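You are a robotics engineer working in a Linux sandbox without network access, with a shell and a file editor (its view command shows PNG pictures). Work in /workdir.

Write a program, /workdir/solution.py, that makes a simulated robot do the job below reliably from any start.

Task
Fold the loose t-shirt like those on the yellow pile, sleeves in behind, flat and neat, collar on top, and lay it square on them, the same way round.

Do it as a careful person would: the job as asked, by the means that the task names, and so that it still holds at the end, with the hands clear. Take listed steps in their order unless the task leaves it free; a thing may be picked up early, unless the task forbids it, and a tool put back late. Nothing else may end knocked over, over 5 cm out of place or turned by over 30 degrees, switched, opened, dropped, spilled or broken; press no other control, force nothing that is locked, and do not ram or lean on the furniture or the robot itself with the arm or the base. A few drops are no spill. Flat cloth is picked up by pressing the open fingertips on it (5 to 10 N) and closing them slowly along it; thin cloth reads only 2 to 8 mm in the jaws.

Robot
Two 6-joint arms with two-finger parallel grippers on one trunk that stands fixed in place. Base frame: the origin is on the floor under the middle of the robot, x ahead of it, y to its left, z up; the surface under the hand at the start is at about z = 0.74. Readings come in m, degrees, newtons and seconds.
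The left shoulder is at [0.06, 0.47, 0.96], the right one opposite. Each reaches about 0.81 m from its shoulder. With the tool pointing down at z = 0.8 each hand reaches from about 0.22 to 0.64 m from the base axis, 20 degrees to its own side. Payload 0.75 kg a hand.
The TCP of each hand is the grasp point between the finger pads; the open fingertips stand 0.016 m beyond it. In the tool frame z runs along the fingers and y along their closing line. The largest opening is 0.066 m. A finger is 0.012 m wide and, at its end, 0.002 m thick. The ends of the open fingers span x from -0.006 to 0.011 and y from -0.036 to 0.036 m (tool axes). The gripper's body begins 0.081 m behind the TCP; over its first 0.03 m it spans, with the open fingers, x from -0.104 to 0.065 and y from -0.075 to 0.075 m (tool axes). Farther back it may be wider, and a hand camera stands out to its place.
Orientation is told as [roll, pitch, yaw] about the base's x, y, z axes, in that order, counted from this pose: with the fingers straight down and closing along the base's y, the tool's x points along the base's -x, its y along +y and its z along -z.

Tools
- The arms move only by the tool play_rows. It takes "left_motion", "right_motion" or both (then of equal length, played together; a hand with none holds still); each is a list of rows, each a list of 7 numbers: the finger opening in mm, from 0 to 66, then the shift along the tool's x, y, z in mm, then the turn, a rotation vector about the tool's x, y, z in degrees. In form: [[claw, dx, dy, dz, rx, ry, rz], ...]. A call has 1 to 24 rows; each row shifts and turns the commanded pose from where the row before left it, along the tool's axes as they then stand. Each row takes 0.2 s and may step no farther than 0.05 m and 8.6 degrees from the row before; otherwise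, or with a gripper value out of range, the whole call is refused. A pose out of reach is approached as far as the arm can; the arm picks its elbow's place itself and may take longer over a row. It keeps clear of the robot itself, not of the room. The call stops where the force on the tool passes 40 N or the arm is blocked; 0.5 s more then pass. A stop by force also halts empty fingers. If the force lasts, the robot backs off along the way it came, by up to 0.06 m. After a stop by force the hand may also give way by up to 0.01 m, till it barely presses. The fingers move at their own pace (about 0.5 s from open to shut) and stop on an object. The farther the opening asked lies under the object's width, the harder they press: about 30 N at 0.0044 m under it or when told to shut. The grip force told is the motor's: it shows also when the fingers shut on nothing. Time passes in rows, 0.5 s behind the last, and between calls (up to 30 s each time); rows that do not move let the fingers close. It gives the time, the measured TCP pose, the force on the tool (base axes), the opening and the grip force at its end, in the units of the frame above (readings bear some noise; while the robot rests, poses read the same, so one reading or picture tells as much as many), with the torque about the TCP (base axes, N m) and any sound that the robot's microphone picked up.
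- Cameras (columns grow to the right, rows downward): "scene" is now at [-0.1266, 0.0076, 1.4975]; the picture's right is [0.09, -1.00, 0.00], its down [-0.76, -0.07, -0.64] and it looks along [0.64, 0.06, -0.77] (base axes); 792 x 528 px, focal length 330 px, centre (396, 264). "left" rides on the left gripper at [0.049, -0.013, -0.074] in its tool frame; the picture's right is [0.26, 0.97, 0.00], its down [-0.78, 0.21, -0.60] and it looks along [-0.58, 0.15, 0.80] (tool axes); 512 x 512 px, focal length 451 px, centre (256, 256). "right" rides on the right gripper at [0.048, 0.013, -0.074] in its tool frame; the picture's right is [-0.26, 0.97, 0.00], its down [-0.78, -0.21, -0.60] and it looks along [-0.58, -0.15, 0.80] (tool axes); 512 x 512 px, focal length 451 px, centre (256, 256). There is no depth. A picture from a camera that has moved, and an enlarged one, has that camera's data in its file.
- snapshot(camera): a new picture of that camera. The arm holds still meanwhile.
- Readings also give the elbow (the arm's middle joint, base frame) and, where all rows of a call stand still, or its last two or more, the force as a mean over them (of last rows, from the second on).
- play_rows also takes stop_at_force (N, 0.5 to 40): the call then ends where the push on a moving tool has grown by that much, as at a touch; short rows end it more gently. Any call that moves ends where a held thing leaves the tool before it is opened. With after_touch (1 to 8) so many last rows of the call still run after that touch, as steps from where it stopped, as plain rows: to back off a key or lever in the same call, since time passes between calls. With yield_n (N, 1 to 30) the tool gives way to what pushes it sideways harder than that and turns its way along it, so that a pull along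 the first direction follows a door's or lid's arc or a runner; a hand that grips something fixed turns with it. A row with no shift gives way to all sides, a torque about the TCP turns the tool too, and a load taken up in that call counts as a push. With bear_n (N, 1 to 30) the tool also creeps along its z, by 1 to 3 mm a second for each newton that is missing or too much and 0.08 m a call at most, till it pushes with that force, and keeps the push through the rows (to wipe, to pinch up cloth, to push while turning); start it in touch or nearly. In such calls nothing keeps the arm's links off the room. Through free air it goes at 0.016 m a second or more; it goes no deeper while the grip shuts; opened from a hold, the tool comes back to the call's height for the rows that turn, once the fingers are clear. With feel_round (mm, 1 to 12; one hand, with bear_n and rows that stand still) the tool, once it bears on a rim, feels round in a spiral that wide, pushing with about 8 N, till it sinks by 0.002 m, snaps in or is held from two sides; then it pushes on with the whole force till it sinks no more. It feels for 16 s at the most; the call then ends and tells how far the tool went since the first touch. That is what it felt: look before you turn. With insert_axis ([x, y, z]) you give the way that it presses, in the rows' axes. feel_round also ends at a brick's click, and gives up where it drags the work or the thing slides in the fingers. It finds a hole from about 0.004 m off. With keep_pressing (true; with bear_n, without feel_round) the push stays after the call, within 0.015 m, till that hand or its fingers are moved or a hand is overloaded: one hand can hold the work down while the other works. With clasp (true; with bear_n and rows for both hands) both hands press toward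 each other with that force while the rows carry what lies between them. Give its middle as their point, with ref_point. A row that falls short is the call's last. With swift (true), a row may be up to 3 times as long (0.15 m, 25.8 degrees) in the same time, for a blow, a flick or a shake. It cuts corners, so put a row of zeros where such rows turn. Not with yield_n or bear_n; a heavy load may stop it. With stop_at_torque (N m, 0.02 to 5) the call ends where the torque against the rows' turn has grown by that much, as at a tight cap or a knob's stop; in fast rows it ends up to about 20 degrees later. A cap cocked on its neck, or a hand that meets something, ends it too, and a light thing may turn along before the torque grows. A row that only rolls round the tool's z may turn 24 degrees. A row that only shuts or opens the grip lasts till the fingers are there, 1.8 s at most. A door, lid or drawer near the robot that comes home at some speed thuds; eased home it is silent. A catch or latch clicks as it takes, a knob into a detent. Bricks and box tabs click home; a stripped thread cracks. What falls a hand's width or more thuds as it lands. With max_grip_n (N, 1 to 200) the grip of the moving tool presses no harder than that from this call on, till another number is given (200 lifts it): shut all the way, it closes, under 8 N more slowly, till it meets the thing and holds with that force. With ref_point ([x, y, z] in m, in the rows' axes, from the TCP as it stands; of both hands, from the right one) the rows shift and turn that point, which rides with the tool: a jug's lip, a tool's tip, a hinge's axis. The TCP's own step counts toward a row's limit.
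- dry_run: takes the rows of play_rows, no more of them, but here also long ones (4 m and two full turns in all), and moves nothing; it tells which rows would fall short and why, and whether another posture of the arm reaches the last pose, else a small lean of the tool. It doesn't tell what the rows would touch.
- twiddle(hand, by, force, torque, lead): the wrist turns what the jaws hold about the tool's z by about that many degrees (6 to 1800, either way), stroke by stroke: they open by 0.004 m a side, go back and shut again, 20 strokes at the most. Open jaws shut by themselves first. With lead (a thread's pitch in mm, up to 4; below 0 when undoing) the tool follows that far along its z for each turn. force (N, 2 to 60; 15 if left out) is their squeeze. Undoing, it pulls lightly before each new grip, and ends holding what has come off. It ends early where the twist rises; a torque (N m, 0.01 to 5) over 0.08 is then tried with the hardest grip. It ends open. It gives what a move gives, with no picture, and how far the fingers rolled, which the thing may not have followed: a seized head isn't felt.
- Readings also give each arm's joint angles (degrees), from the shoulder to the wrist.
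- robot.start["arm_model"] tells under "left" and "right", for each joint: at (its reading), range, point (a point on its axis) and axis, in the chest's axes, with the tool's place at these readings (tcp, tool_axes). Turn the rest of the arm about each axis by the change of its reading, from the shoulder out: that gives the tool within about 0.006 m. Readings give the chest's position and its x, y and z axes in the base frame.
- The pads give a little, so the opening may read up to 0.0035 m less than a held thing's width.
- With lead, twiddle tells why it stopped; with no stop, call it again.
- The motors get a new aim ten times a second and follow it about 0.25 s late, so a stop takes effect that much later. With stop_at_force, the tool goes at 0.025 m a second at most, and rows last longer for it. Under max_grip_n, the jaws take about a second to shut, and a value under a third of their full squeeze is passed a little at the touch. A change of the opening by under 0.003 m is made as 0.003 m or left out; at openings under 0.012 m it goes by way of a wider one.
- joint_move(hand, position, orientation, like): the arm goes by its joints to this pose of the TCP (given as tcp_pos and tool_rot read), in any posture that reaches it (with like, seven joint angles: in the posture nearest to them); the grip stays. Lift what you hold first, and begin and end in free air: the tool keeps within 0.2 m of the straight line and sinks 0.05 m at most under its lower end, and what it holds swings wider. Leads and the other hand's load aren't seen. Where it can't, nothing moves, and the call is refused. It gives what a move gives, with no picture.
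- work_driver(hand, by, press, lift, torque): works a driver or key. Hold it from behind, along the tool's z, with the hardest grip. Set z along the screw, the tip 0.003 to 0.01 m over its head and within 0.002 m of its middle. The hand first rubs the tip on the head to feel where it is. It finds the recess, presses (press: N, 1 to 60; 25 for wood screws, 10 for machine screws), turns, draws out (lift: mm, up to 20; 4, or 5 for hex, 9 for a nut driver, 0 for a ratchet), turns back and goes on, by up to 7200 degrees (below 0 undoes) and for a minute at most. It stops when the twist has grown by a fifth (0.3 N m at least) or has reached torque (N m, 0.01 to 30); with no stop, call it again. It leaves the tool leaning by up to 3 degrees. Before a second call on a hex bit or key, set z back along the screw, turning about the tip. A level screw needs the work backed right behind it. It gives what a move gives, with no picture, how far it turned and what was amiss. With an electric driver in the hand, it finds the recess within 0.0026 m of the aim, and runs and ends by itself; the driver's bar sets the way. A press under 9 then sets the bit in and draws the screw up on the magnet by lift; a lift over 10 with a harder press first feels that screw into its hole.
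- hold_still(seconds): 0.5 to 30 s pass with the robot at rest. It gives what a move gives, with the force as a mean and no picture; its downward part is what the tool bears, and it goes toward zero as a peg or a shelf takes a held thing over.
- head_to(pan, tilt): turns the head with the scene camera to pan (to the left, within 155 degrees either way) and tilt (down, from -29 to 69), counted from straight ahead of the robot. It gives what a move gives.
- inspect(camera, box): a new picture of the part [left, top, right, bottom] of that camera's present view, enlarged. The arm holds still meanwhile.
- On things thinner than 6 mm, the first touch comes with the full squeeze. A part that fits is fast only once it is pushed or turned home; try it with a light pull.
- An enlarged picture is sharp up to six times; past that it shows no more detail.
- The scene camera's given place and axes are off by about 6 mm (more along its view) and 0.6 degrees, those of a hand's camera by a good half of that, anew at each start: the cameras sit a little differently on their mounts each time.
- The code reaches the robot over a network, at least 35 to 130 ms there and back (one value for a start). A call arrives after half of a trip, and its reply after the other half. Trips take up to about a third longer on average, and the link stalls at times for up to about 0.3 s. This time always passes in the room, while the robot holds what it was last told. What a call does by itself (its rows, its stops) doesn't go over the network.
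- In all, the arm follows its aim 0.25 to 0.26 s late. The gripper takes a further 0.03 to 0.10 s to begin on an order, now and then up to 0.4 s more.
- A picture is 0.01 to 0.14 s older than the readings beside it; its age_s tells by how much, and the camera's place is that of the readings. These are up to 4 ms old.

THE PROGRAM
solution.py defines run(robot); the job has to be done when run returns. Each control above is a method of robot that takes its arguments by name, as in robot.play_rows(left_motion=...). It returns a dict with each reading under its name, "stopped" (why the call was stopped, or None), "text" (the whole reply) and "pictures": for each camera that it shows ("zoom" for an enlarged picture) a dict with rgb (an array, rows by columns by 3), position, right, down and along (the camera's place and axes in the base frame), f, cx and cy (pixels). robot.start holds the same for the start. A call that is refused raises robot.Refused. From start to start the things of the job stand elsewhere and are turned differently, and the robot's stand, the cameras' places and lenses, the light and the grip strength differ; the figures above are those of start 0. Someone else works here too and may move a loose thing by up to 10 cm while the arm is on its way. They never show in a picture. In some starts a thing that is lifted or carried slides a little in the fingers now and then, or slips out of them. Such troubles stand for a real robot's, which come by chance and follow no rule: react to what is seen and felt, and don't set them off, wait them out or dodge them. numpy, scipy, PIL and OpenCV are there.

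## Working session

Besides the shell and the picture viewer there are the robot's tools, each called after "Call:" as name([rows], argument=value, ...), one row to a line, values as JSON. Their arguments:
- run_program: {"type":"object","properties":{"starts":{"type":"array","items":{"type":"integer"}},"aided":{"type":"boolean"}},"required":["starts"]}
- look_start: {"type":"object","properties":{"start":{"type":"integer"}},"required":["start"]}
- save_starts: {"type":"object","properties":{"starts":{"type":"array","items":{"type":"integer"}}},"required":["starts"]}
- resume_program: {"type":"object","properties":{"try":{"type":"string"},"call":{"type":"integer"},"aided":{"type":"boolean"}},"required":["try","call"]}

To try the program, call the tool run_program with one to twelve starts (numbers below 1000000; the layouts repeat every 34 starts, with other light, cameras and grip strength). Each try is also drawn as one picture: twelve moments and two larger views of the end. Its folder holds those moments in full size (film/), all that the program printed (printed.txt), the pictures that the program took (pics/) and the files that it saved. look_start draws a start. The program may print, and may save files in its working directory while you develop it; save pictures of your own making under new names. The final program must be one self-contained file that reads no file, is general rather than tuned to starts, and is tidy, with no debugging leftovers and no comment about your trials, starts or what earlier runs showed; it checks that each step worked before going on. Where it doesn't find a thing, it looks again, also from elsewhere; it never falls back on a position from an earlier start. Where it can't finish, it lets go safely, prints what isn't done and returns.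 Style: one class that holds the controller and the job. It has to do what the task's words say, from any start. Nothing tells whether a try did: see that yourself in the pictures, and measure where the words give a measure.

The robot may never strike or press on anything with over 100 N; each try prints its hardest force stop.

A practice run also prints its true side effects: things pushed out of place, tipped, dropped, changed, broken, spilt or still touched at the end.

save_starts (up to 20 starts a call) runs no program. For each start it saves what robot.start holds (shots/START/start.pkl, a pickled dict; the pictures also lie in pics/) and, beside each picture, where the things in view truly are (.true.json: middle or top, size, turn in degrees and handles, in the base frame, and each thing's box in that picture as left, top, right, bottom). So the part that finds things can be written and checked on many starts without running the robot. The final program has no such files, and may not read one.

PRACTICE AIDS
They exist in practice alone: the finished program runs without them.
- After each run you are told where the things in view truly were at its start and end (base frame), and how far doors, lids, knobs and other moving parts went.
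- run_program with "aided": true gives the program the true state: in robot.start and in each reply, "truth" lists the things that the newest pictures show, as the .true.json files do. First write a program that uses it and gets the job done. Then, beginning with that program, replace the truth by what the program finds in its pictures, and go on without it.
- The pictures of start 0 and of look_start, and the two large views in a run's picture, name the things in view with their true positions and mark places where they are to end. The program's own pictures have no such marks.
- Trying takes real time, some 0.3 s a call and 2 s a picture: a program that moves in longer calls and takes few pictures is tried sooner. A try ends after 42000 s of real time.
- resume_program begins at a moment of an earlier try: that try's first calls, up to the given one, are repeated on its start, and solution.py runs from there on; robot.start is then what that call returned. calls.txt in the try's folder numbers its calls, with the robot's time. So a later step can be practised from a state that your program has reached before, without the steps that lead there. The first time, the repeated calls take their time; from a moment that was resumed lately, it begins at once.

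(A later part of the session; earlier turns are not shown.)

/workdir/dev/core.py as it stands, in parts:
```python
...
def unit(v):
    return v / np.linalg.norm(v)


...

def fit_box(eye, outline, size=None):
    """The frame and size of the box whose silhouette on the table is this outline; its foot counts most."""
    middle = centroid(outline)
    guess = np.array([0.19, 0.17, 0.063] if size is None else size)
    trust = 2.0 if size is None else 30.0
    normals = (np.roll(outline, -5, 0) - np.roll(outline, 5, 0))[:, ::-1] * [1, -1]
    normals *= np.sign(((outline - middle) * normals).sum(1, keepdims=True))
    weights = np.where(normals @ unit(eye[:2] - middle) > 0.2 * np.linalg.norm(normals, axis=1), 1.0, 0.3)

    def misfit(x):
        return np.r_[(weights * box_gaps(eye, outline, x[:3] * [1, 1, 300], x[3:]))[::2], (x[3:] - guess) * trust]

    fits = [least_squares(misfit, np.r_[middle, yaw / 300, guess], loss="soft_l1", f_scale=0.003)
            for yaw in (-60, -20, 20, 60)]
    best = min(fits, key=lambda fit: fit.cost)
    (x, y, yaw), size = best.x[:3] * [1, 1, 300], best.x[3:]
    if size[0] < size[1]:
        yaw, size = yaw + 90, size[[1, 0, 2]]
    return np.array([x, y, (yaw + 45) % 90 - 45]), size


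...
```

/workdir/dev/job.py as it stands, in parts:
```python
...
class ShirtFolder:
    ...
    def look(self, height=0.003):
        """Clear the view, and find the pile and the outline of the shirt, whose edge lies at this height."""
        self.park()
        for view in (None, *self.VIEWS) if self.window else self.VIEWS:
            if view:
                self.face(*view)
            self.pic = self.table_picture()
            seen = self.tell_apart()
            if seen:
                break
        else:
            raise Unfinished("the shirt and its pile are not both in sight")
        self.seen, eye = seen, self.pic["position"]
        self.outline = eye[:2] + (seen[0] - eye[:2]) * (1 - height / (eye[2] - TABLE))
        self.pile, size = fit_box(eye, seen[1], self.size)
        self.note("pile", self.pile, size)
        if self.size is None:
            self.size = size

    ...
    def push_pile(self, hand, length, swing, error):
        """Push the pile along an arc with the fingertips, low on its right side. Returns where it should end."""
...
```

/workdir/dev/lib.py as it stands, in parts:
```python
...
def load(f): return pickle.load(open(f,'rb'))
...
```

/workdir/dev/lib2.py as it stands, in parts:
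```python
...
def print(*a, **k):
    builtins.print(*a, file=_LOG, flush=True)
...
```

```bash
cd /workdir/dev; cat job.py | tail -n +421; cat devlog.py ids.py e10.py; cat fake3.py
```

```text
        self.carry(stations, commit=5)
        for _ in range(5):
            excess = self.excess_width(frame, side)
            self.note("excess", None if excess is None else 1000 * excess)
            if excess is None or excess.max() < 0.003:
                break
            pulls = dict(zip(HANDS, np.clip(1.8 * excess, 0, 0.025)))
            self.move([{hand: (tip + pulls[hand] * inward, axes, 0) for hand, (tip, axes, _) in self.goal.items()}], 0.01)
        self.release(0.008 * inward)
        self.look()
        widest = (side * local(frame, self.outline)[:, 1]).max()
        self.note("widest", widest)
        if widest > self.shirt["half"] + 0.02:
            raise Setback("a side of the shirt does not stay folded")

    def fold_first_side(self):
        frame = self.bring(self.find_open, (0.526, -0.19, 90), (0.016, 0.035, 6),
                           {"left": (0.33, 0.09, -92), "right": (0.11, -0.09, -2)}, route=self.ROUTE)
        self.fold_side(frame, 1)

    def fold_second_side(self):
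        frame = self.bring(lambda: self.find_open(1), (0.34, -0.18, 90), (0.018, 0.035, 6),
                           {"left": (0.395, 0.01, -150), "right": (0.07, 0.0, -30)}, 0.008)
        self.fold_side(frame, -1)
        self.yaw -= 180     # from here on it points from the end that is to lie near

    def fold_in_half(self):
        """Turn the shirt so that its collar is near, and lay its upper half over the lower one."""
        frame = self.bring(self.find_strip, (0.503, 0.0, 0), (0.015, 0.03, 4),
                           {"left": (-0.152, 0.0, -90), "right": (0.072, 0.0, 45)}, 0.015, [(0.44, 0.0, -45)])
        bites = self.shoulder_bites(frame)
        uv = local(frame, self.outline)
        hem = np.median(uv[(np.abs(uv[:, 1]) < 0.03) & (uv[:, 0] > 0), 0])
        first, inner = np.mean([local(frame, [bite.middle, bite.inner])[:, 0] for bite in bites.values()], 0)
        depth = np.mean([bite.depth for bite in bites.values()])
        self.pinch(bites)
        held = {hand: (local(frame, bite.middle)[1] + SIDE[hand] * 0.003, bite.shift, self.goal[hand][1])
                for hand, bite in bites.items()}

        def station(u, height, aside=0.0, ahead=0.0, above=0.0):
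            poses = {}
            for hand, (v, shift, axes) in held.items():
                v = SIDE[hand] * np.sqrt(v ** 2 - ahead ** 2 - above ** 2) + aside
                poses[hand] = place(frame, u + SIDE[hand] * ahead, v, height + SIDE[hand] * above) + shift, axes, 0
            return poses

        self.carry([station(first + 0.02 * share, 0.21 * share) for share in np.linspace(0.1, 1, 10)])
        for lag, sweep, power in self.FLIP:  # dev
            uv = local(frame, border(self.table_picture(), TABLE + 0.004))
            seen = uv[(np.abs(uv[:, 1]) < 0.03) & (uv[:, 0] > 0), 0]
            drawn = hem - np.median(seen) if len(seen) > 5 else 0.105
            self.note("drawn", len(seen), drawn, "hem", hem, "first", first, "FLIP", lag, sweep, power)
            last = hem - drawn - depth + 0.035
            radius = (hem - inner - 0.02) / 2
            path = []
            for share in np.linspace(0.11, 1, 12):
                a = share * np.pi / 2
                twisted = lag * np.sin(np.pi * share ** 1.5)
                path.append((last - radius * (1 - np.sin(a)) ** power, 0.032 + (0.9 * radius - 0.032) * np.cos(a),
                             -sweep * np.interp(share, [0, 0.4, 1], [0, 1, 0]), twisted * np.cos(a), -twisted * np.sin(a)))
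            path = [*np.linspace((first + 0.02, 0.21, 0, 0, 0), path[0], 6)[1:-1], *path]
            for part in (path[:9], path[9:12], path[12:]):  # dev
                self.carry([station(*point) for point in part], 0.034, commit=12)
                self.shot("flipped")  # dev
            if (lag, sweep, power) != self.FLIP[-1]:  # dev
                self.move([station(last - radius * (1 - np.sin(a)), 0.032 + (0.9 * radius - 0.032) * np.cos(a)) for a in np.radians([75, 60, 45, 30, 15])] + [station(first + 0.05, 0.2), station(first + 0.02, 0.21)])  # dev
        self.release(0.01 * heading(frame[2]), 30)
        self.find_packet()

    # Stacking

    def draw_pile(self, goal):
        """Press on the pile and draw it to the goal, keeping to the near side of the table."""
        start, end = (frame + self.offset["left"] for frame in (self.pile, goal))
        via = (start + end) / 2
        if abs(start[1] - end[1]) > 0.15:
            via[0] = min(via[0], min(start[0], end[0]) + 0.02)

        def station(share, height):
            at = curve([start, via, end], share)
            return {"left": (flat(at, height), tool(at[2] - via[2]), 62)}

        height = self.size[2] + 0.016
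        self.move([station(0, height + 0.06), station(0, height + 0.016), station(0, height + 0.008)])
        self.check_unmoved()
        self.home = self.pile if self.home is None else self.home
        for height in np.arange(height, 0.0, -0.007):
            before = self.pose("left")[0][2]
            if not self.move([station(0, height)]) or before - self.pose("left")[0][2] < 0.003:
                break
        top = self.pose("left")[0][2] - TABLE
        self.note("top", top, height)
        shares = np.linspace(0, 1, int(max(np.linalg.norm((end - start)[:2]) / 0.022, abs(end - start)[2] / 4)) + 3)
        self.move([station(share, top - 0.01) for share in (0, shares[1] / 3, *shares[1:], 1)]
                  + [station(1, top + height) for height in (0.03, 0.08)])

    def bring_pile(self, goal, slack):
        """Draw the pile until it stands within slack (x, y, yaw) of the goal."""
        for attempt in range(4):
            self.note("bring pile", self.pile - goal)
            if (np.abs(self.pile - goal) < np.multiply(slack, 1 + attempt / 3)).all():
                return
            if attempt < 3:
                self.draw_pile(goal)
                self.look(0.012)
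        raise Setback("the pile does not slide to its place")

    def lay_on_pile(self):
        """Set the pile in front of the folded shirt, and draw the shirt by its fold up over the pile's collar end."""
        frame = self.bring(self.find_packet, (0.632, 0.0, 0), (0.02, 0.035, 10), {"right": (-0.04, 0.0, 42)}, 0.025)
        before = centroid(self.outline)
        self.bring_pile(np.r_[place(frame, -0.285, 0)[:2], frame[2]], (0.014, 0.02, 5))
        if np.linalg.norm(centroid(self.outline) - before) > 0.008:
            raise Setback("things keep being moved")
        pile, top = self.pile, self.size[2]
        mark = find_print(self.pic, frame, TABLE + 0.033)
        bites = {hand: self.end_bite(frame, 0.062 * s, depth=0.035, width=0.045, top=0.022, dip=0.6)
                 for hand, s in SIDE.items()}
        first, inner = np.mean([local(frame, [bite.middle, bite.inner])[:, 0] for bite in bites.values()], 0)
        self.pinch(bites)
        held = {hand: (local(frame, bite.middle)[1] + SIDE[hand] * 0.003, bite.shift, self.goal[hand][1])
                for hand, bite in bites.items()}

        def station(at, u, height):
            return {hand: (place(at, u, v, height) + shift, turn(UP, at[2] - frame[2]) @ axes, 0)
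                    for hand, (v, shift, axes) in held.items()}

        high, low = top + 0.12, top + 0.028
        self.carry([station(frame, first, 0.02), station(frame, first - 0.004, 0.05),
                    station(frame, first - 0.008, 0.085), station(pile, 0.13, high - 0.02)], 0.018)
        at, u = pile.copy(), inner + 0.004
        self.move([station(at, 0.07, high), station(at, 0.03, high)], 0.018)
        self.shot("over")  # dev
        self.move([station(at, -0.03, 0.7 * high + 0.3 * low)], 0.018)
        self.shot("over")  # dev
        self.move([station(at, u, low + 0.01)], 0.018)
        for _ in range(3):
            seen = find_print(self.table_picture(), pile, TABLE + top + 0.03)
            miss = np.array([inner - 0.018 - u, 0.0])
            if mark is not None and seen is not None:
                miss = local(frame, mark) - local(pile, seen) - [0.004, 0]
            self.note("miss", mark, seen, 1000 * miss, "open loop", 1000 * (inner - 0.018 - u))
            u += np.clip(miss[0], -0.04, 0)
            at[:2] = place(at, 0, np.clip(miss[1], -0.025, 0.025))[:2]
            self.move([station(at, u, low)], 0.008)
            if miss[0] > -0.008 and abs(miss[1]) < 0.008:
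                break
        self.release(-0.008 * heading(pile[2]), 36)
        self.stacked, self.size = True, self.size + [0.0, 0.0, 0.025]

    def arc_home(self):
        """Length and swing of the next push: half of a double arc while the way is long, then a single one."""
        way = self.home - self.pile
        length, bearing = np.hypot(*way[:2]), np.degrees(np.arctan2(*way[1::-1])) - 90 - self.pile[2]
        if length > 0.14:
            length, swing = length / 2, 2 * bearing - way[2] / 2
        else:
            swing = np.clip(2 * bearing, way[2] - 4, way[2] + 4)
            length = way[:2] @ heading(self.pile[2] + 90 + swing / 2)[:2]
        return length, np.clip(swing, -400 * abs(length), 400 * abs(length))

    def push_pile(self, hand, length, swing, error):
        """Push the pile along an arc with the fingertips, low on its right side. Returns where it should end."""
        contact = np.clip(0.0056 * np.radians(swing) / length, -0.04, 0.04)

        def station(share, back, height):
            frame = veer(self.pile, share * length, share * swing)
            tip = place(frame, contact, -self.size[1] / 2 - 0.004 - error[0] - back, height) + self.offset[hand]
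            return {hand: (tip, tool(frame[2] + 90 - error[1], 35), 62)}

        shares = np.linspace(0, 1, int(length / 0.016) + 3)
        while hand == "right" and len(shares) > 3 and not reaches(hand, *station(shares[-1], 0, 0.006)[hand][:2]):
            shares = shares[:-1]
        self.move([station(0, 0.04, 0.2), station(0, 0.04, 0.05)])
        self.check_unmoved()
        self.move([station(0, 0.035, 0.012), station(0, 0.02, 0.007)] + [station(share, 0, 0.006) for share in shares]
                  + [station(shares[-1], *pose) for pose in ((0, 0.006), (0.04, 0.02), (0.05, 0.2))])
        return veer(self.pile, shares[-1] * length, shares[-1] * swing)

    def put_pile_back(self):
        """With the shirt on it, the pile is pushed from the side, so that the shirt is not creased."""
        if self.home is None:
            return
        self.look()
        errors = {hand: np.zeros(2) for hand in HANDS}      # by how much a push ends ahead, and turned
        for _ in range(7 * self.stacked):
            length, swing = self.arc_home()
            self.note("push", self.pile - self.home, round(length, 3), round(swing, 1))
            if length < 0.007:
                break
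            hand = "right" if self.pile[1] < 0.13 else "left"
            planned = self.push_pile(hand, length, swing, errors[hand])
            self.look()
            errors[hand] += np.clip([local(planned, self.pile)[1], self.pile[2] - planned[2]], [-0.02, -8], [0.02, 8])
            self.note("pushed", hand, 1000 * local(planned, self.pile), round(self.pile[2] - planned[2], 1), errors[hand])
        self.bring_pile(self.home, (0.028, 0.028, 15) if self.stacked else (0.008, 0.008, 3))

    # The job

    def insist(self, step):
        """Do a step; after a setback, begin it anew with a fresh look."""
        self.misses = dict.fromkeys(HANDS, 0)
        for attempt in range(4):
            try:
                return step()
            except Setback as setback:
                self.note("SETBACK", setback)
                if attempt == 3:
                    raise Unfinished(setback)

    def work(self):
        jobs = {"the shirt is not folded and on its pile":
                (self.fold_first_side, self.fold_second_side, self.fold_in_half, self.lay_on_pile),
                "the pile is not back in its place": (self.put_pile_back,)}
        for failure, steps in jobs.items():
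            try:
                for step in steps:
                    self.insist(step)
            except Unfinished as reason:
                print(f"Not done: {failure}, as {reason}.")
        self.park()


import pickle, sys, time, traceback
np.set_printoptions(precision=3, suppress=True, linewidth=220)
_LOG = open('log.txt', 'w')
class Dev(ShirtFolder):
    k = 0; t0 = time.time(); stage = ''
    TAGS = {'fold_first_side': 'A', 'fold_second_side': 'B', 'fold_in_half': 'H', 'lay_on_pile': 'L', 'put_pile_back': 'P'}
    def note(self, *words):
        print(*[w.round(1) if isinstance(w, np.ndarray) and w.size and np.abs(w).max() > 3 and len(w) != 3 else w for w in words], file=_LOG, flush=True)
    def insist(self, step):
        self.stage = self.TAGS.get(step.__name__, 'X'); self.note('#### step', step.__name__); return super().insist(step)
    def save(self, name, pic):
        self.k += 1
        pickle.dump({'pic': pic, 'read': {k: v for k, v in self.reading.items() if k != 'pictures'}, 'outline': self.outline, 'truth': self.robot.truth}, open(f'v{self.k:02d}_{name}.pkl', 'wb'))
    def table_picture(self, name=None):
        name = self.stage + (name or {'look': 'look', 'check_unmoved': 'hover'}.get(sys._getframe(1).f_code.co_name, 'held'))
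        pic = super().table_picture(); self.save(name, pic)
        self.note(f'== v{self.k:02d} {name} call={self.robot.n} t={self.reading["time"]:.0f} real={time.time()-self.t0:.0f}')
        if 'hover' in name: return pic
        for t in self.robot.truth or []:
            if 'loose' in t['name']: self.note('   truth', {k: v for k, v in t.items() if k not in ('box', 'name')})
        self.note('   piles', [(t['centre'], round(t['yaw'] + 90)) for t in self.robot.truth or [] if t['name'] == 'folded t-shirt'])
        return pic
    shot = table_picture
    def hand_picture(self, hand, name='above'):
        pic = super().hand_picture(hand); self.save(f'{self.stage}{name}_{hand}', pic); return pic
    def shots(self, hands, name):
        for hand in hands: self.save(f'{self.stage}{name}_{hand}', self.robot.snapshot(camera=hand)['pictures'][hand])
    def play(self, path, *a):
        want = dict(path[-1]); ok = super().play(path, *a); l = self.reading
        text = [x for x in l['text'].split('\n') if x and not x.startswith(('left_', 'right_', 'time', 'chest', 'head', 'left joints', 'right joints', 'stops so far', 'truth'))]
        self.note(f'  #{self.robot.n} n={len(path)}', *[f"{h[0]}:{self.pose(h)[0]} e={(1000*(self.pose(h)[0]-want[h][0])).round().astype(int)} F={np.round(l[h+'_wrist_force']).astype(int)} g={1000*self.gap(h):.1f}" for h in want], text or l['stopped'] or '')
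        return ok
class Counter:
    def __init__(s, robot): s._r = robot; s.n = 0; s.start = robot.start; s.Refused = robot.Refused; s.truth = None
    def __getattr__(s, name):
        def call(**kw):
            s.n += 1; r = getattr(s._r, name)(**kw); s.truth = r.get('truth'); return r
        return call
IDS={0: [0.304, 0.182, 1.07, 0.277, -0.087, 1.05], 1: [0.323, 0.146, 1.042, 0.33, -0.13, 1.038], 2: [0.321, 0.151, 1.048, 0.33, -0.129, 1.038], 3: [0.324, 0.144, 1.016, 0.282, -0.064, 1.032], 4: [0.359, 0.214, 0.993, 0.281, -0.072, 1.066], 5: [0.325, 0.142, 1.059, 0.337, -0.109, 0.993], 6: [0.374, 0.188, 1.009, 0.335, -0.114, 0.99], 7: [0.352, 0.225, 0.981, 0.398, -0.127, 0.968], 8: [0.345, 0.237, 1.027, 0.399, -0.125, 0.968], 9: [0.322, 0.148, 1.044, 0.273, -0.098, 1.063], 10: [0.361, 0.211, 1.028, 0.335, -0.116, 1.044], 11: [0.32, 0.152, 1.046, 0.338, -0.108, 1.026], 12: [0.322, 0.146, 1.027, 0.343, -0.087, 0.995], 13: [0.366, 0.202, 0.98, 0.343, -0.086, 0.996], 14: [0.368, 0.199, 0.977, 0.283, -0.06, 1.032], 15: [0.425, 0.259, 1.013, 0.281, -0.068, 1.045], 16: [0.371, 0.194, 1.028, 0.34, -0.102, 1.031], 17: [0.321, 0.15, 1.015, 0.27, -0.105, 1.061], 18: [0.395, 0.255, 0.988, 0.338, -0.105, 0.997], 19: [0.388, 0.215, 0.999, 0.338, -0.103, 0.979]}
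def start_id(robot):
    v=np.array(robot.start['left_tcp_pos']+robot.start['right_tcp_pos'])
    return min(IDS,key=lambda s:np.abs(np.array(IDS[s])-v).sum())
def run(robot):
    sid = start_id(robot); job = Dev(Counter(robot))
    F = [(0, 0, 1), (0.036, 0, 1), (0, 0.06, 1), (0, 0, 2.5), (0.03, 0.045, 1.6)]
    job.FLIP = F[sid % 5:] + F[:sid % 5]
    job.ROUTE = (((0.48, -0.03, 40), (0.57, 0.10, 118)), ((0.49, -0.02, 45), (0.55, 0.04, 115)))[sid % 2]
    job.note('start', sid, job.FLIP, job.ROUTE)
    try: job.work()
    except Exception: job.note(traceback.format_exc())
"""Kinematic check with a drawn world."""
import sys, os, pickle, numpy as np, cv2
from fake import Fake
os.makedirs('/tmp/fk',exist_ok=True); os.chdir('/tmp/fk')
BODY=np.array([[0,y,z] for y in(-.075,-.04,0,.04,.075) for z in(-.081,-.11)]+[[x,y,z] for x in(-.104,-.06,.065) for y in(-.02,.02) for z in(-.081,-.11)]+[[0,0,z] for z in (0.016,-0.03,-.15,-.2)])
class F2(Fake):
    def play_rows(s,left_motion=None,right_motion=None,**k):
        n=len(left_motion or right_motion); assert n<=24; t=s.t; best=1; plat=1; lean=0
        for i in range(n):
            r=super().play_rows(left_motion and left_motion[i:i+1],right_motion and right_motion[i:i+1],**k); s.n-=1
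            B={h:BODY@s.R[h].T+s.p[h] for h in s.p}
            best=min(best,np.linalg.norm(B['left'][:,None]-B['right'][None],axis=2).min())
            lean=max(lean,*[np.degrees(np.arccos(min(1,-s.R[h][2,2]))) for h in s.R])
            for h in B:
                low=B[h][B[h][:,2]<0.87]
                if len(low): plat=min(plat,low[:,0].min())
        if lean>55: print('  lean',s.n,round(lean),s.p)
        s.t=t+0.2*n+0.7; s.n+=1; r['time']=s.t
        if best<0.06: print('  close',s.n,round(best,3),s.p)
        if plat<0.19: print('  platform',s.n,round(plat,3),s.p)
        return r
    def inspect(s,camera,box): return s.rep({'zoom':s.draw()})
CAM=pickle.load(open('/workdir/runs/009_start2/v01_start.pkl','rb'))['pic']
for sid in sys.argv[1:]:
    g={}; exec(compile(open('/workdir/solution.py').read(),'solution','exec'),g)
    J=g['ShirtFolder']; place=g['place']; project=g['project']; local=g['local']; spin=g['spin']; rng=np.random.default_rng(int(sid))
    half=[(0,0),(0,.166),(.263,.166),(.254,.205),(.346,.254),(.404,.155),(.45,.052),(.434,0)]
    K=np.array(half+[(u,-v) for u,v in half[::-1]]); K=np.vstack([np.linspace(a,b,20) for a,b in zip(K,K[1:])])
    W=dict(F=np.array([.2485,.028,5.]),K=K,n=0,pile=np.array(eval(os.environ.get('HOME_POSE','[0.5,0.45,22.]'))),h=.063)
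    def draw():
        im=np.zeros((528,792,3),np.uint8); im[:]=(70,130,100)
        if W['n']<4: cv2.fillPoly(im,[(16*project(CAM,[place(W['F'],*p,.003) for p in W['K']+[.076*(W['n']==2 and f.p['left'][2]>.9 and f.p['left'][1]<.2),0]])).astype(np.int32)],(200,150,40),shift=4)
        P=project(CAM,[place(W['pile'],u*.094,v*.085,z) for u in(-1,1) for v in(-1,1) for z in(0,W['h'])])
        cv2.fillPoly(im,[cv2.convexHull((16*P).astype(np.int32))],(200,150,40),shift=4)
        return dict(CAM,rgb=im)
    slide,release,drawp,pose=J.slide,J.release,J.draw_pile,J.pose
    def slide2(s,frame,goal,*a):
        slide(s,frame,goal,*a); uv=local(frame,W['F']); e=rng.normal(size=3)*[.01,.01,3]
        W['F']=np.r_[place(goal+e,*uv)[:2],W['F'][2]+goal[2]+e[2]-frame[2]]
    def release2(s,*a):
        release(s,*a); W['n']+=1; K=W['K']=W['K'].copy()
        if W['n']==1: K[:,1]=np.minimum(K[:,1],.094)
        if W['n']==2: K[:,1]=np.maximum(K[:,1],-.094)
        if W['n']==3: K[:,0]=np.minimum(K[:,0],.21)+.076
        if W['n']==4: W['h']=.085
    def draw2(s,goal):
        W['on']=1; p=s.pile.copy()
        try: drawp(s,goal)
        finally: W['on']=0
        W['pile']=W['pile']+goal-p+rng.normal(size=3)*[.006,.006,2.5]
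    def pose2(s,hand):
        t,a=pose(s,hand)
        if W.get('on'): t[2]=max(t[2],.741+min(W['h'],.072))
        return t,a
    J.slide,J.release,J.draw_pile,J.pose=slide2,release2,draw2,pose2; J.aim=lambda *a:None
    f=F2(int(sid)); f.draw=draw; g['run'](f); print(sid,'time',round(f.t,1),'calls',f.n,W['pile'])
    log=open('log.txt').read() if 'Dev' in g else ''
    if 'Traceback' in log: print(log[log.index('Traceback'):])
    print(*[l for l in log.split('\n') if 'SETBACK' in l])
```

```bash
cd /workdir/dev; python3 - <<'E'
s=open('fake3.py').read()
s=s.replace("""    J.slide,J.release,J.draw_pile,J.pose=slide2,release2,draw2,pose2; J.aim=lambda *a:None""",
"""    pushp=J.push_pile
    def push2(s,*a):
        p=s.pile.copy(); r=pushp(s,*a); W['pile']=W['pile']+r-p+rng.normal(size=3)*[.004,.004,2.]; return r
    J.slide,J.release,J.draw_pile,J.pose,J.push_pile=slide2,release2,draw2,pose2,push2; J.aim=lambda *a,**k:None""")
open('fake3.py','w').write(s)
E
cat core.py job.py devlog.py ids.py e10.py > ../solution.py
python3 fake3.py 9 10 2>&1 | head -40; grep -E "push|bring pile" /tmp/fk/log.txt; HOME_POSE='[0.38,0.5,-20.]' python3 fake3.py 11 2>&1 | head -20;  grep -E "push|bring pile|corners" /tmp/fk/log.txt
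```

```text
  table right [ 0.633 -0.059  0.746] 0.741
  table right [ 0.635 -0.058  0.746] 0.739
  table right [ 0.634 -0.061  0.746] 0.743
  close 54 0.059 {'left': array([ 0.343, -0.004,  0.832]), 'right': array([ 0.579, -0.003,  0.832])}
  lean 69 57 {'left': array([0.649, 0.054, 0.827]), 'right': array([ 0.622, -0.097,  0.882])}
  lean 71 58 {'left': array([0.643, 0.084, 0.786]), 'right': array([ 0.641, -0.082,  0.786])}
9 time 249.2 calls 181 [  0.495   0.454 -70.979]

  close 54 0.059 {'left': array([ 0.343, -0.004,  0.832]), 'right': array([ 0.579, -0.003,  0.832])}
  lean 71 58 {'left': array([0.646, 0.095, 0.786]), 'right': array([ 0.643, -0.075,  0.784])}
  lean 79 58 {'left': array([0.646, 0.095, 0.786]), 'right': array([ 0.643, -0.075,  0.784])}
  lean 87 58 {'left': array([0.646, 0.095, 0.786]), 'right': array([ 0.643, -0.075,  0.784])}
  lean 95 58 {'left': array([0.646, 0.095, 0.786]), 'right': array([ 0.643, -0.075,  0.784])}
  lean 103 58 {'left': array([0.646, 0.095, 0.786]), 'right': array([ 0.643, -0.075,  0.784])}
  lean 105 58 {'left': array([0.656, 0.095, 0.866]), 'right': array([ 0.653, -0.074,  0.864])}
  lean 106 58 {'left': array([0.283, 0.488, 1.061]), 'right': array([ 0.303, -0.298,  1.051])}
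10 time 248.5 calls 180 [  0.506   0.455 -66.396]

bring pile [ 0.159  0.446 24.304]
bring pile [-0.002 -0.001 -2.161]
push [ -0.161  -0.447 -26.457] 0.238 -43.8
pushed right [-4.6 -2.6] 86.0 [-0.  8.]
push [-0.074 -0.248 18.537] 0.129 -51.8
pushed left [-1.354  2.377] -2.0 [ 0.002 -2.016]
push [ -0.106  -0.125 -35.27 ] 0.082 -32.7
pushed left [-0.3 -5.4] 1.3 [-0.003 -0.763]
push [ -0.07   -0.058 -66.742] 0.073 29.1
pushed left [ 1.8 -6.9] -0.8 [-0.01  -1.571]
push [ -0.034  -0.003 -38.467] 0.003 1.0
bring pile [ -0.034  -0.003 -38.467]
bring pile [0.005 0.005 1.946]
  platform 13 0.188 {'left': array([0.263, 0.146, 0.777]), 'right': array([ 0.367, -0.176,  0.777])}
  platform 15 0.185 {'left': array([0.26 , 0.15 , 0.749]), 'right': array([ 0.363, -0.179,  0.749])}
  platform 18 0.185 {'left': array([0.26, 0.15, 0.74]), 'right': array([ 0.363, -0.179,  0.74 ])}
  close 54 0.059 {'left': array([ 0.343, -0.004,  0.832]), 'right': array([ 0.579, -0.003,  0.832])}
  lean 70 56 {'left': array([0.641, 0.088, 0.786]), 'right': array([ 0.645, -0.078,  0.785])}
  lean 78 56 {'left': array([0.641, 0.088, 0.786]), 'right': array([ 0.645, -0.078,  0.785])}
  lean 86 56 {'left': array([0.641, 0.088, 0.786]), 'right': array([ 0.645, -0.078,  0.785])}
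  lean 94 56 {'left': array([0.641, 0.088, 0.786]), 'right': array([ 0.645, -0.078,  0.785])}
  lean 102 56 {'left': array([0.641, 0.088, 0.786]), 'right': array([ 0.645, -0.078,  0.785])}
  lean 104 57 {'left': array([0.651, 0.088, 0.866]), 'right': array([ 0.655, -0.078,  0.865])}
  lean 105 56 {'left': array([0.283, 0.488, 1.061]), 'right': array([ 0.303, -0.298,  1.051])}
11 time 220.8 calls 163 [  0.375   0.502 -20.262]

corners [-207.8   91.4] [-206.8  -92.5] 40 39
bring pile [  0.053   0.483 -19.557]
bring pile [ 0.003 -0.001 -0.845]
push [-0.05  -0.484 18.788] 0.243 -0.0
pushed right [1.9 3.2] -0.5 [ 0.003 -0.508]
push [-0.043 -0.252 18.26 ] 0.128 -6.9
pushed left [-0.777  2.851] -1.9 [ 0.003 -1.893]
push [-0.032 -0.122  9.441] 0.126 -8.4
pushed left [-6.1 -0.6] -1.3 [ 0.  -3.2]
push [-0.006  0.001 -0.322] 0.001 -0.4
bring pile [-0.006  0.001 -0.322]
```

```bash
cd /workdir/dev; python3 - <<'E'
s=open('core.py').read()
s=s.replace('''def fit_box(eye, outline, size=None):
    """The frame and size of the box whose silhouette on the table is this outline; its foot counts most."""''',
'''def fit_box(eye, outline, size=None, about=0.0):
    """The frame, with a yaw about this one, and the size of the box whose silhouette is the outline."""''')
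s=s.replace("""    weights = np.where(normals @ unit(eye[:2] - middle) > 0.2 * np.linalg.norm(normals, axis=1), 1.0, 0.3)
""","""    foot = normals @ unit(eye[:2] - middle) > 0.2 * np.linalg.norm(normals, axis=1)
    weights = np.where(foot, 1.0, 0.3)
""")
s=s.replace("(yaw + 45) % 90 - 45]), size","(yaw - about + 45) % 90 - 45 + about]), size")
open('core.py','w').write(s)
s=open('job.py').read()
s=s.replace("fit_box(eye, seen[1], self.size)","fit_box(eye, seen[1], self.size, 0.0 if self.pile is None else self.pile[2])")
s=s.replace("planned = self.push_pile(hand, length, swing, errors[hand])","self.pile = planned = self.push_pile(hand, length, swing, errors[hand])")
open('job.py','w').write(s)
E
cat core.py job.py devlog.py ids.py e10.py > ../solution.py
python3 fake3.py 9 2>&1 | grep -v lean| head -40; grep -E "push|bring pile" /tmp/fk/log.txt; HOME_POSE='[0.5,0.5,-20.]' python3 fake3.py 11 2>&1 | grep -v lean| head -20;  grep -E "push|bring pile|corners" /tmp/fk/log.txt; python3 - <<'E'
import json,glob
for s in range(20):
    try:
        t=json.load(open(glob.glob(f'/workdir/shots/{s}/pics/*scene.true.json')[0]))
        t=t if isinstance(t,list) else t.get('things',t)
        p=[x for x in t if x['name']=='folded t-shirt']
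        print(s,[(x['centre'],x['yaw']+90) for x in p][-1])
    except Exception as e: print(s,e)
E
```

```text
  close 54 0.059 {'left': array([ 0.343, -0.004,  0.832]), 'right': array([ 0.579, -0.003,  0.832])}
9 time 235.2 calls 169 [ 0.498  0.449 19.414]

bring pile [ 0.163  0.49  17.832]
bring pile [-0.     0.015  2.048]
push [ -0.163  -0.475 -15.892] 0.251 -57.8
pushed right [ 2.692 -1.165] 3.0 [-0.  3.]
push [ -0.08   -0.266 -67.295] 0.139 23.7
pushed left [-4.  5.] -0.8 [ 0.005 -0.779]
push [ -0.005  -0.145 -44.342] 0.072 18.3
pushed left [ 1. -6.] 4.8 [-0.  4.]
push [  0.012  -0.081 -21.245] 0.082 17.2
pushed left [-0.464 -1.307] 1.6 [-0.   5.6]
push [-0.002 -0.002 -2.355] 0.001 -0.5
bring pile [-0.002 -0.002 -2.355]
  platform 13 0.188 {'left': array([0.263, 0.146, 0.777]), 'right': array([ 0.367, -0.176,  0.777])}
  platform 15 0.185 {'left': array([0.26 , 0.15 , 0.749]), 'right': array([ 0.363, -0.179,  0.749])}
  platform 18 0.185 {'left': array([0.26, 0.15, 0.74]), 'right': array([ 0.363, -0.179,  0.74 ])}
  close 54 0.059 {'left': array([ 0.343, -0.004,  0.832]), 'right': array([ 0.579, -0.003,  0.832])}
11 time 220.6 calls 163 [  0.494   0.502 -20.956]

corners [-207.8   91.4] [-206.8  -92.5] 40 39
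bring pile [  0.173   0.482 -19.725]
bring pile [ 0.004 -0.001 -0.662]
push [-0.17  -0.483 18.99 ] 0.256 -26.9
pushed right [0.9 4.2] -0.4 [ 0.004 -0.395]
push [-0.11  -0.247 -6.778] 0.135 2.6
pushed left [-1.873  1.652] -2.0 [ 0.002 -1.953]
push [-0.052 -0.123 -6.111] 0.134 6.5
pushed left [-6.5 -0.7] -1.1 [ 0.  -3.1]
push [-0.006  0.001 -0.733] 0.001 -0.4
bring pile [-0.006  0.001 -0.733]
0 ([0.49, 0.464, 0.771], 14.0)
1 ([0.493, 0.434, 0.75], 2.0)
2 ([0.487, 0.438, 0.75], -1.0)
3 ([0.473, 0.466, 0.771], -12.0)
4 ([0.438, 0.456, 0.75], -21.0)
5 ([0.448, 0.439, 0.771], 1.0)
6 ([0.516, 0.45, 0.75], 0.0)
7 ([0.516, 0.445, 0.75], -2.0)
8 ([0.488, 0.455, 0.75], 13.0)
9 ([0.444, 0.452, 0.75], 9.0)
10 ([0.413, 0.447, 0.75], 23.0)
11 list index out of range
12 list index out of range
13 ([0.444, 0.472, 0.75], -1.0)
14 ([0.435, 0.466, 0.75], 0.0)
15 ([0.406, 0.445, 0.75], 14.0)
16 ([0.491, 0.457, 0.75], 12.0)
17 ([0.395, 0.475, 0.75], -1.0)
18 ([0.417, 0.444, 0.75], -18.0)
19 ([0.51, 0.453, 0.75], 21.0)
```

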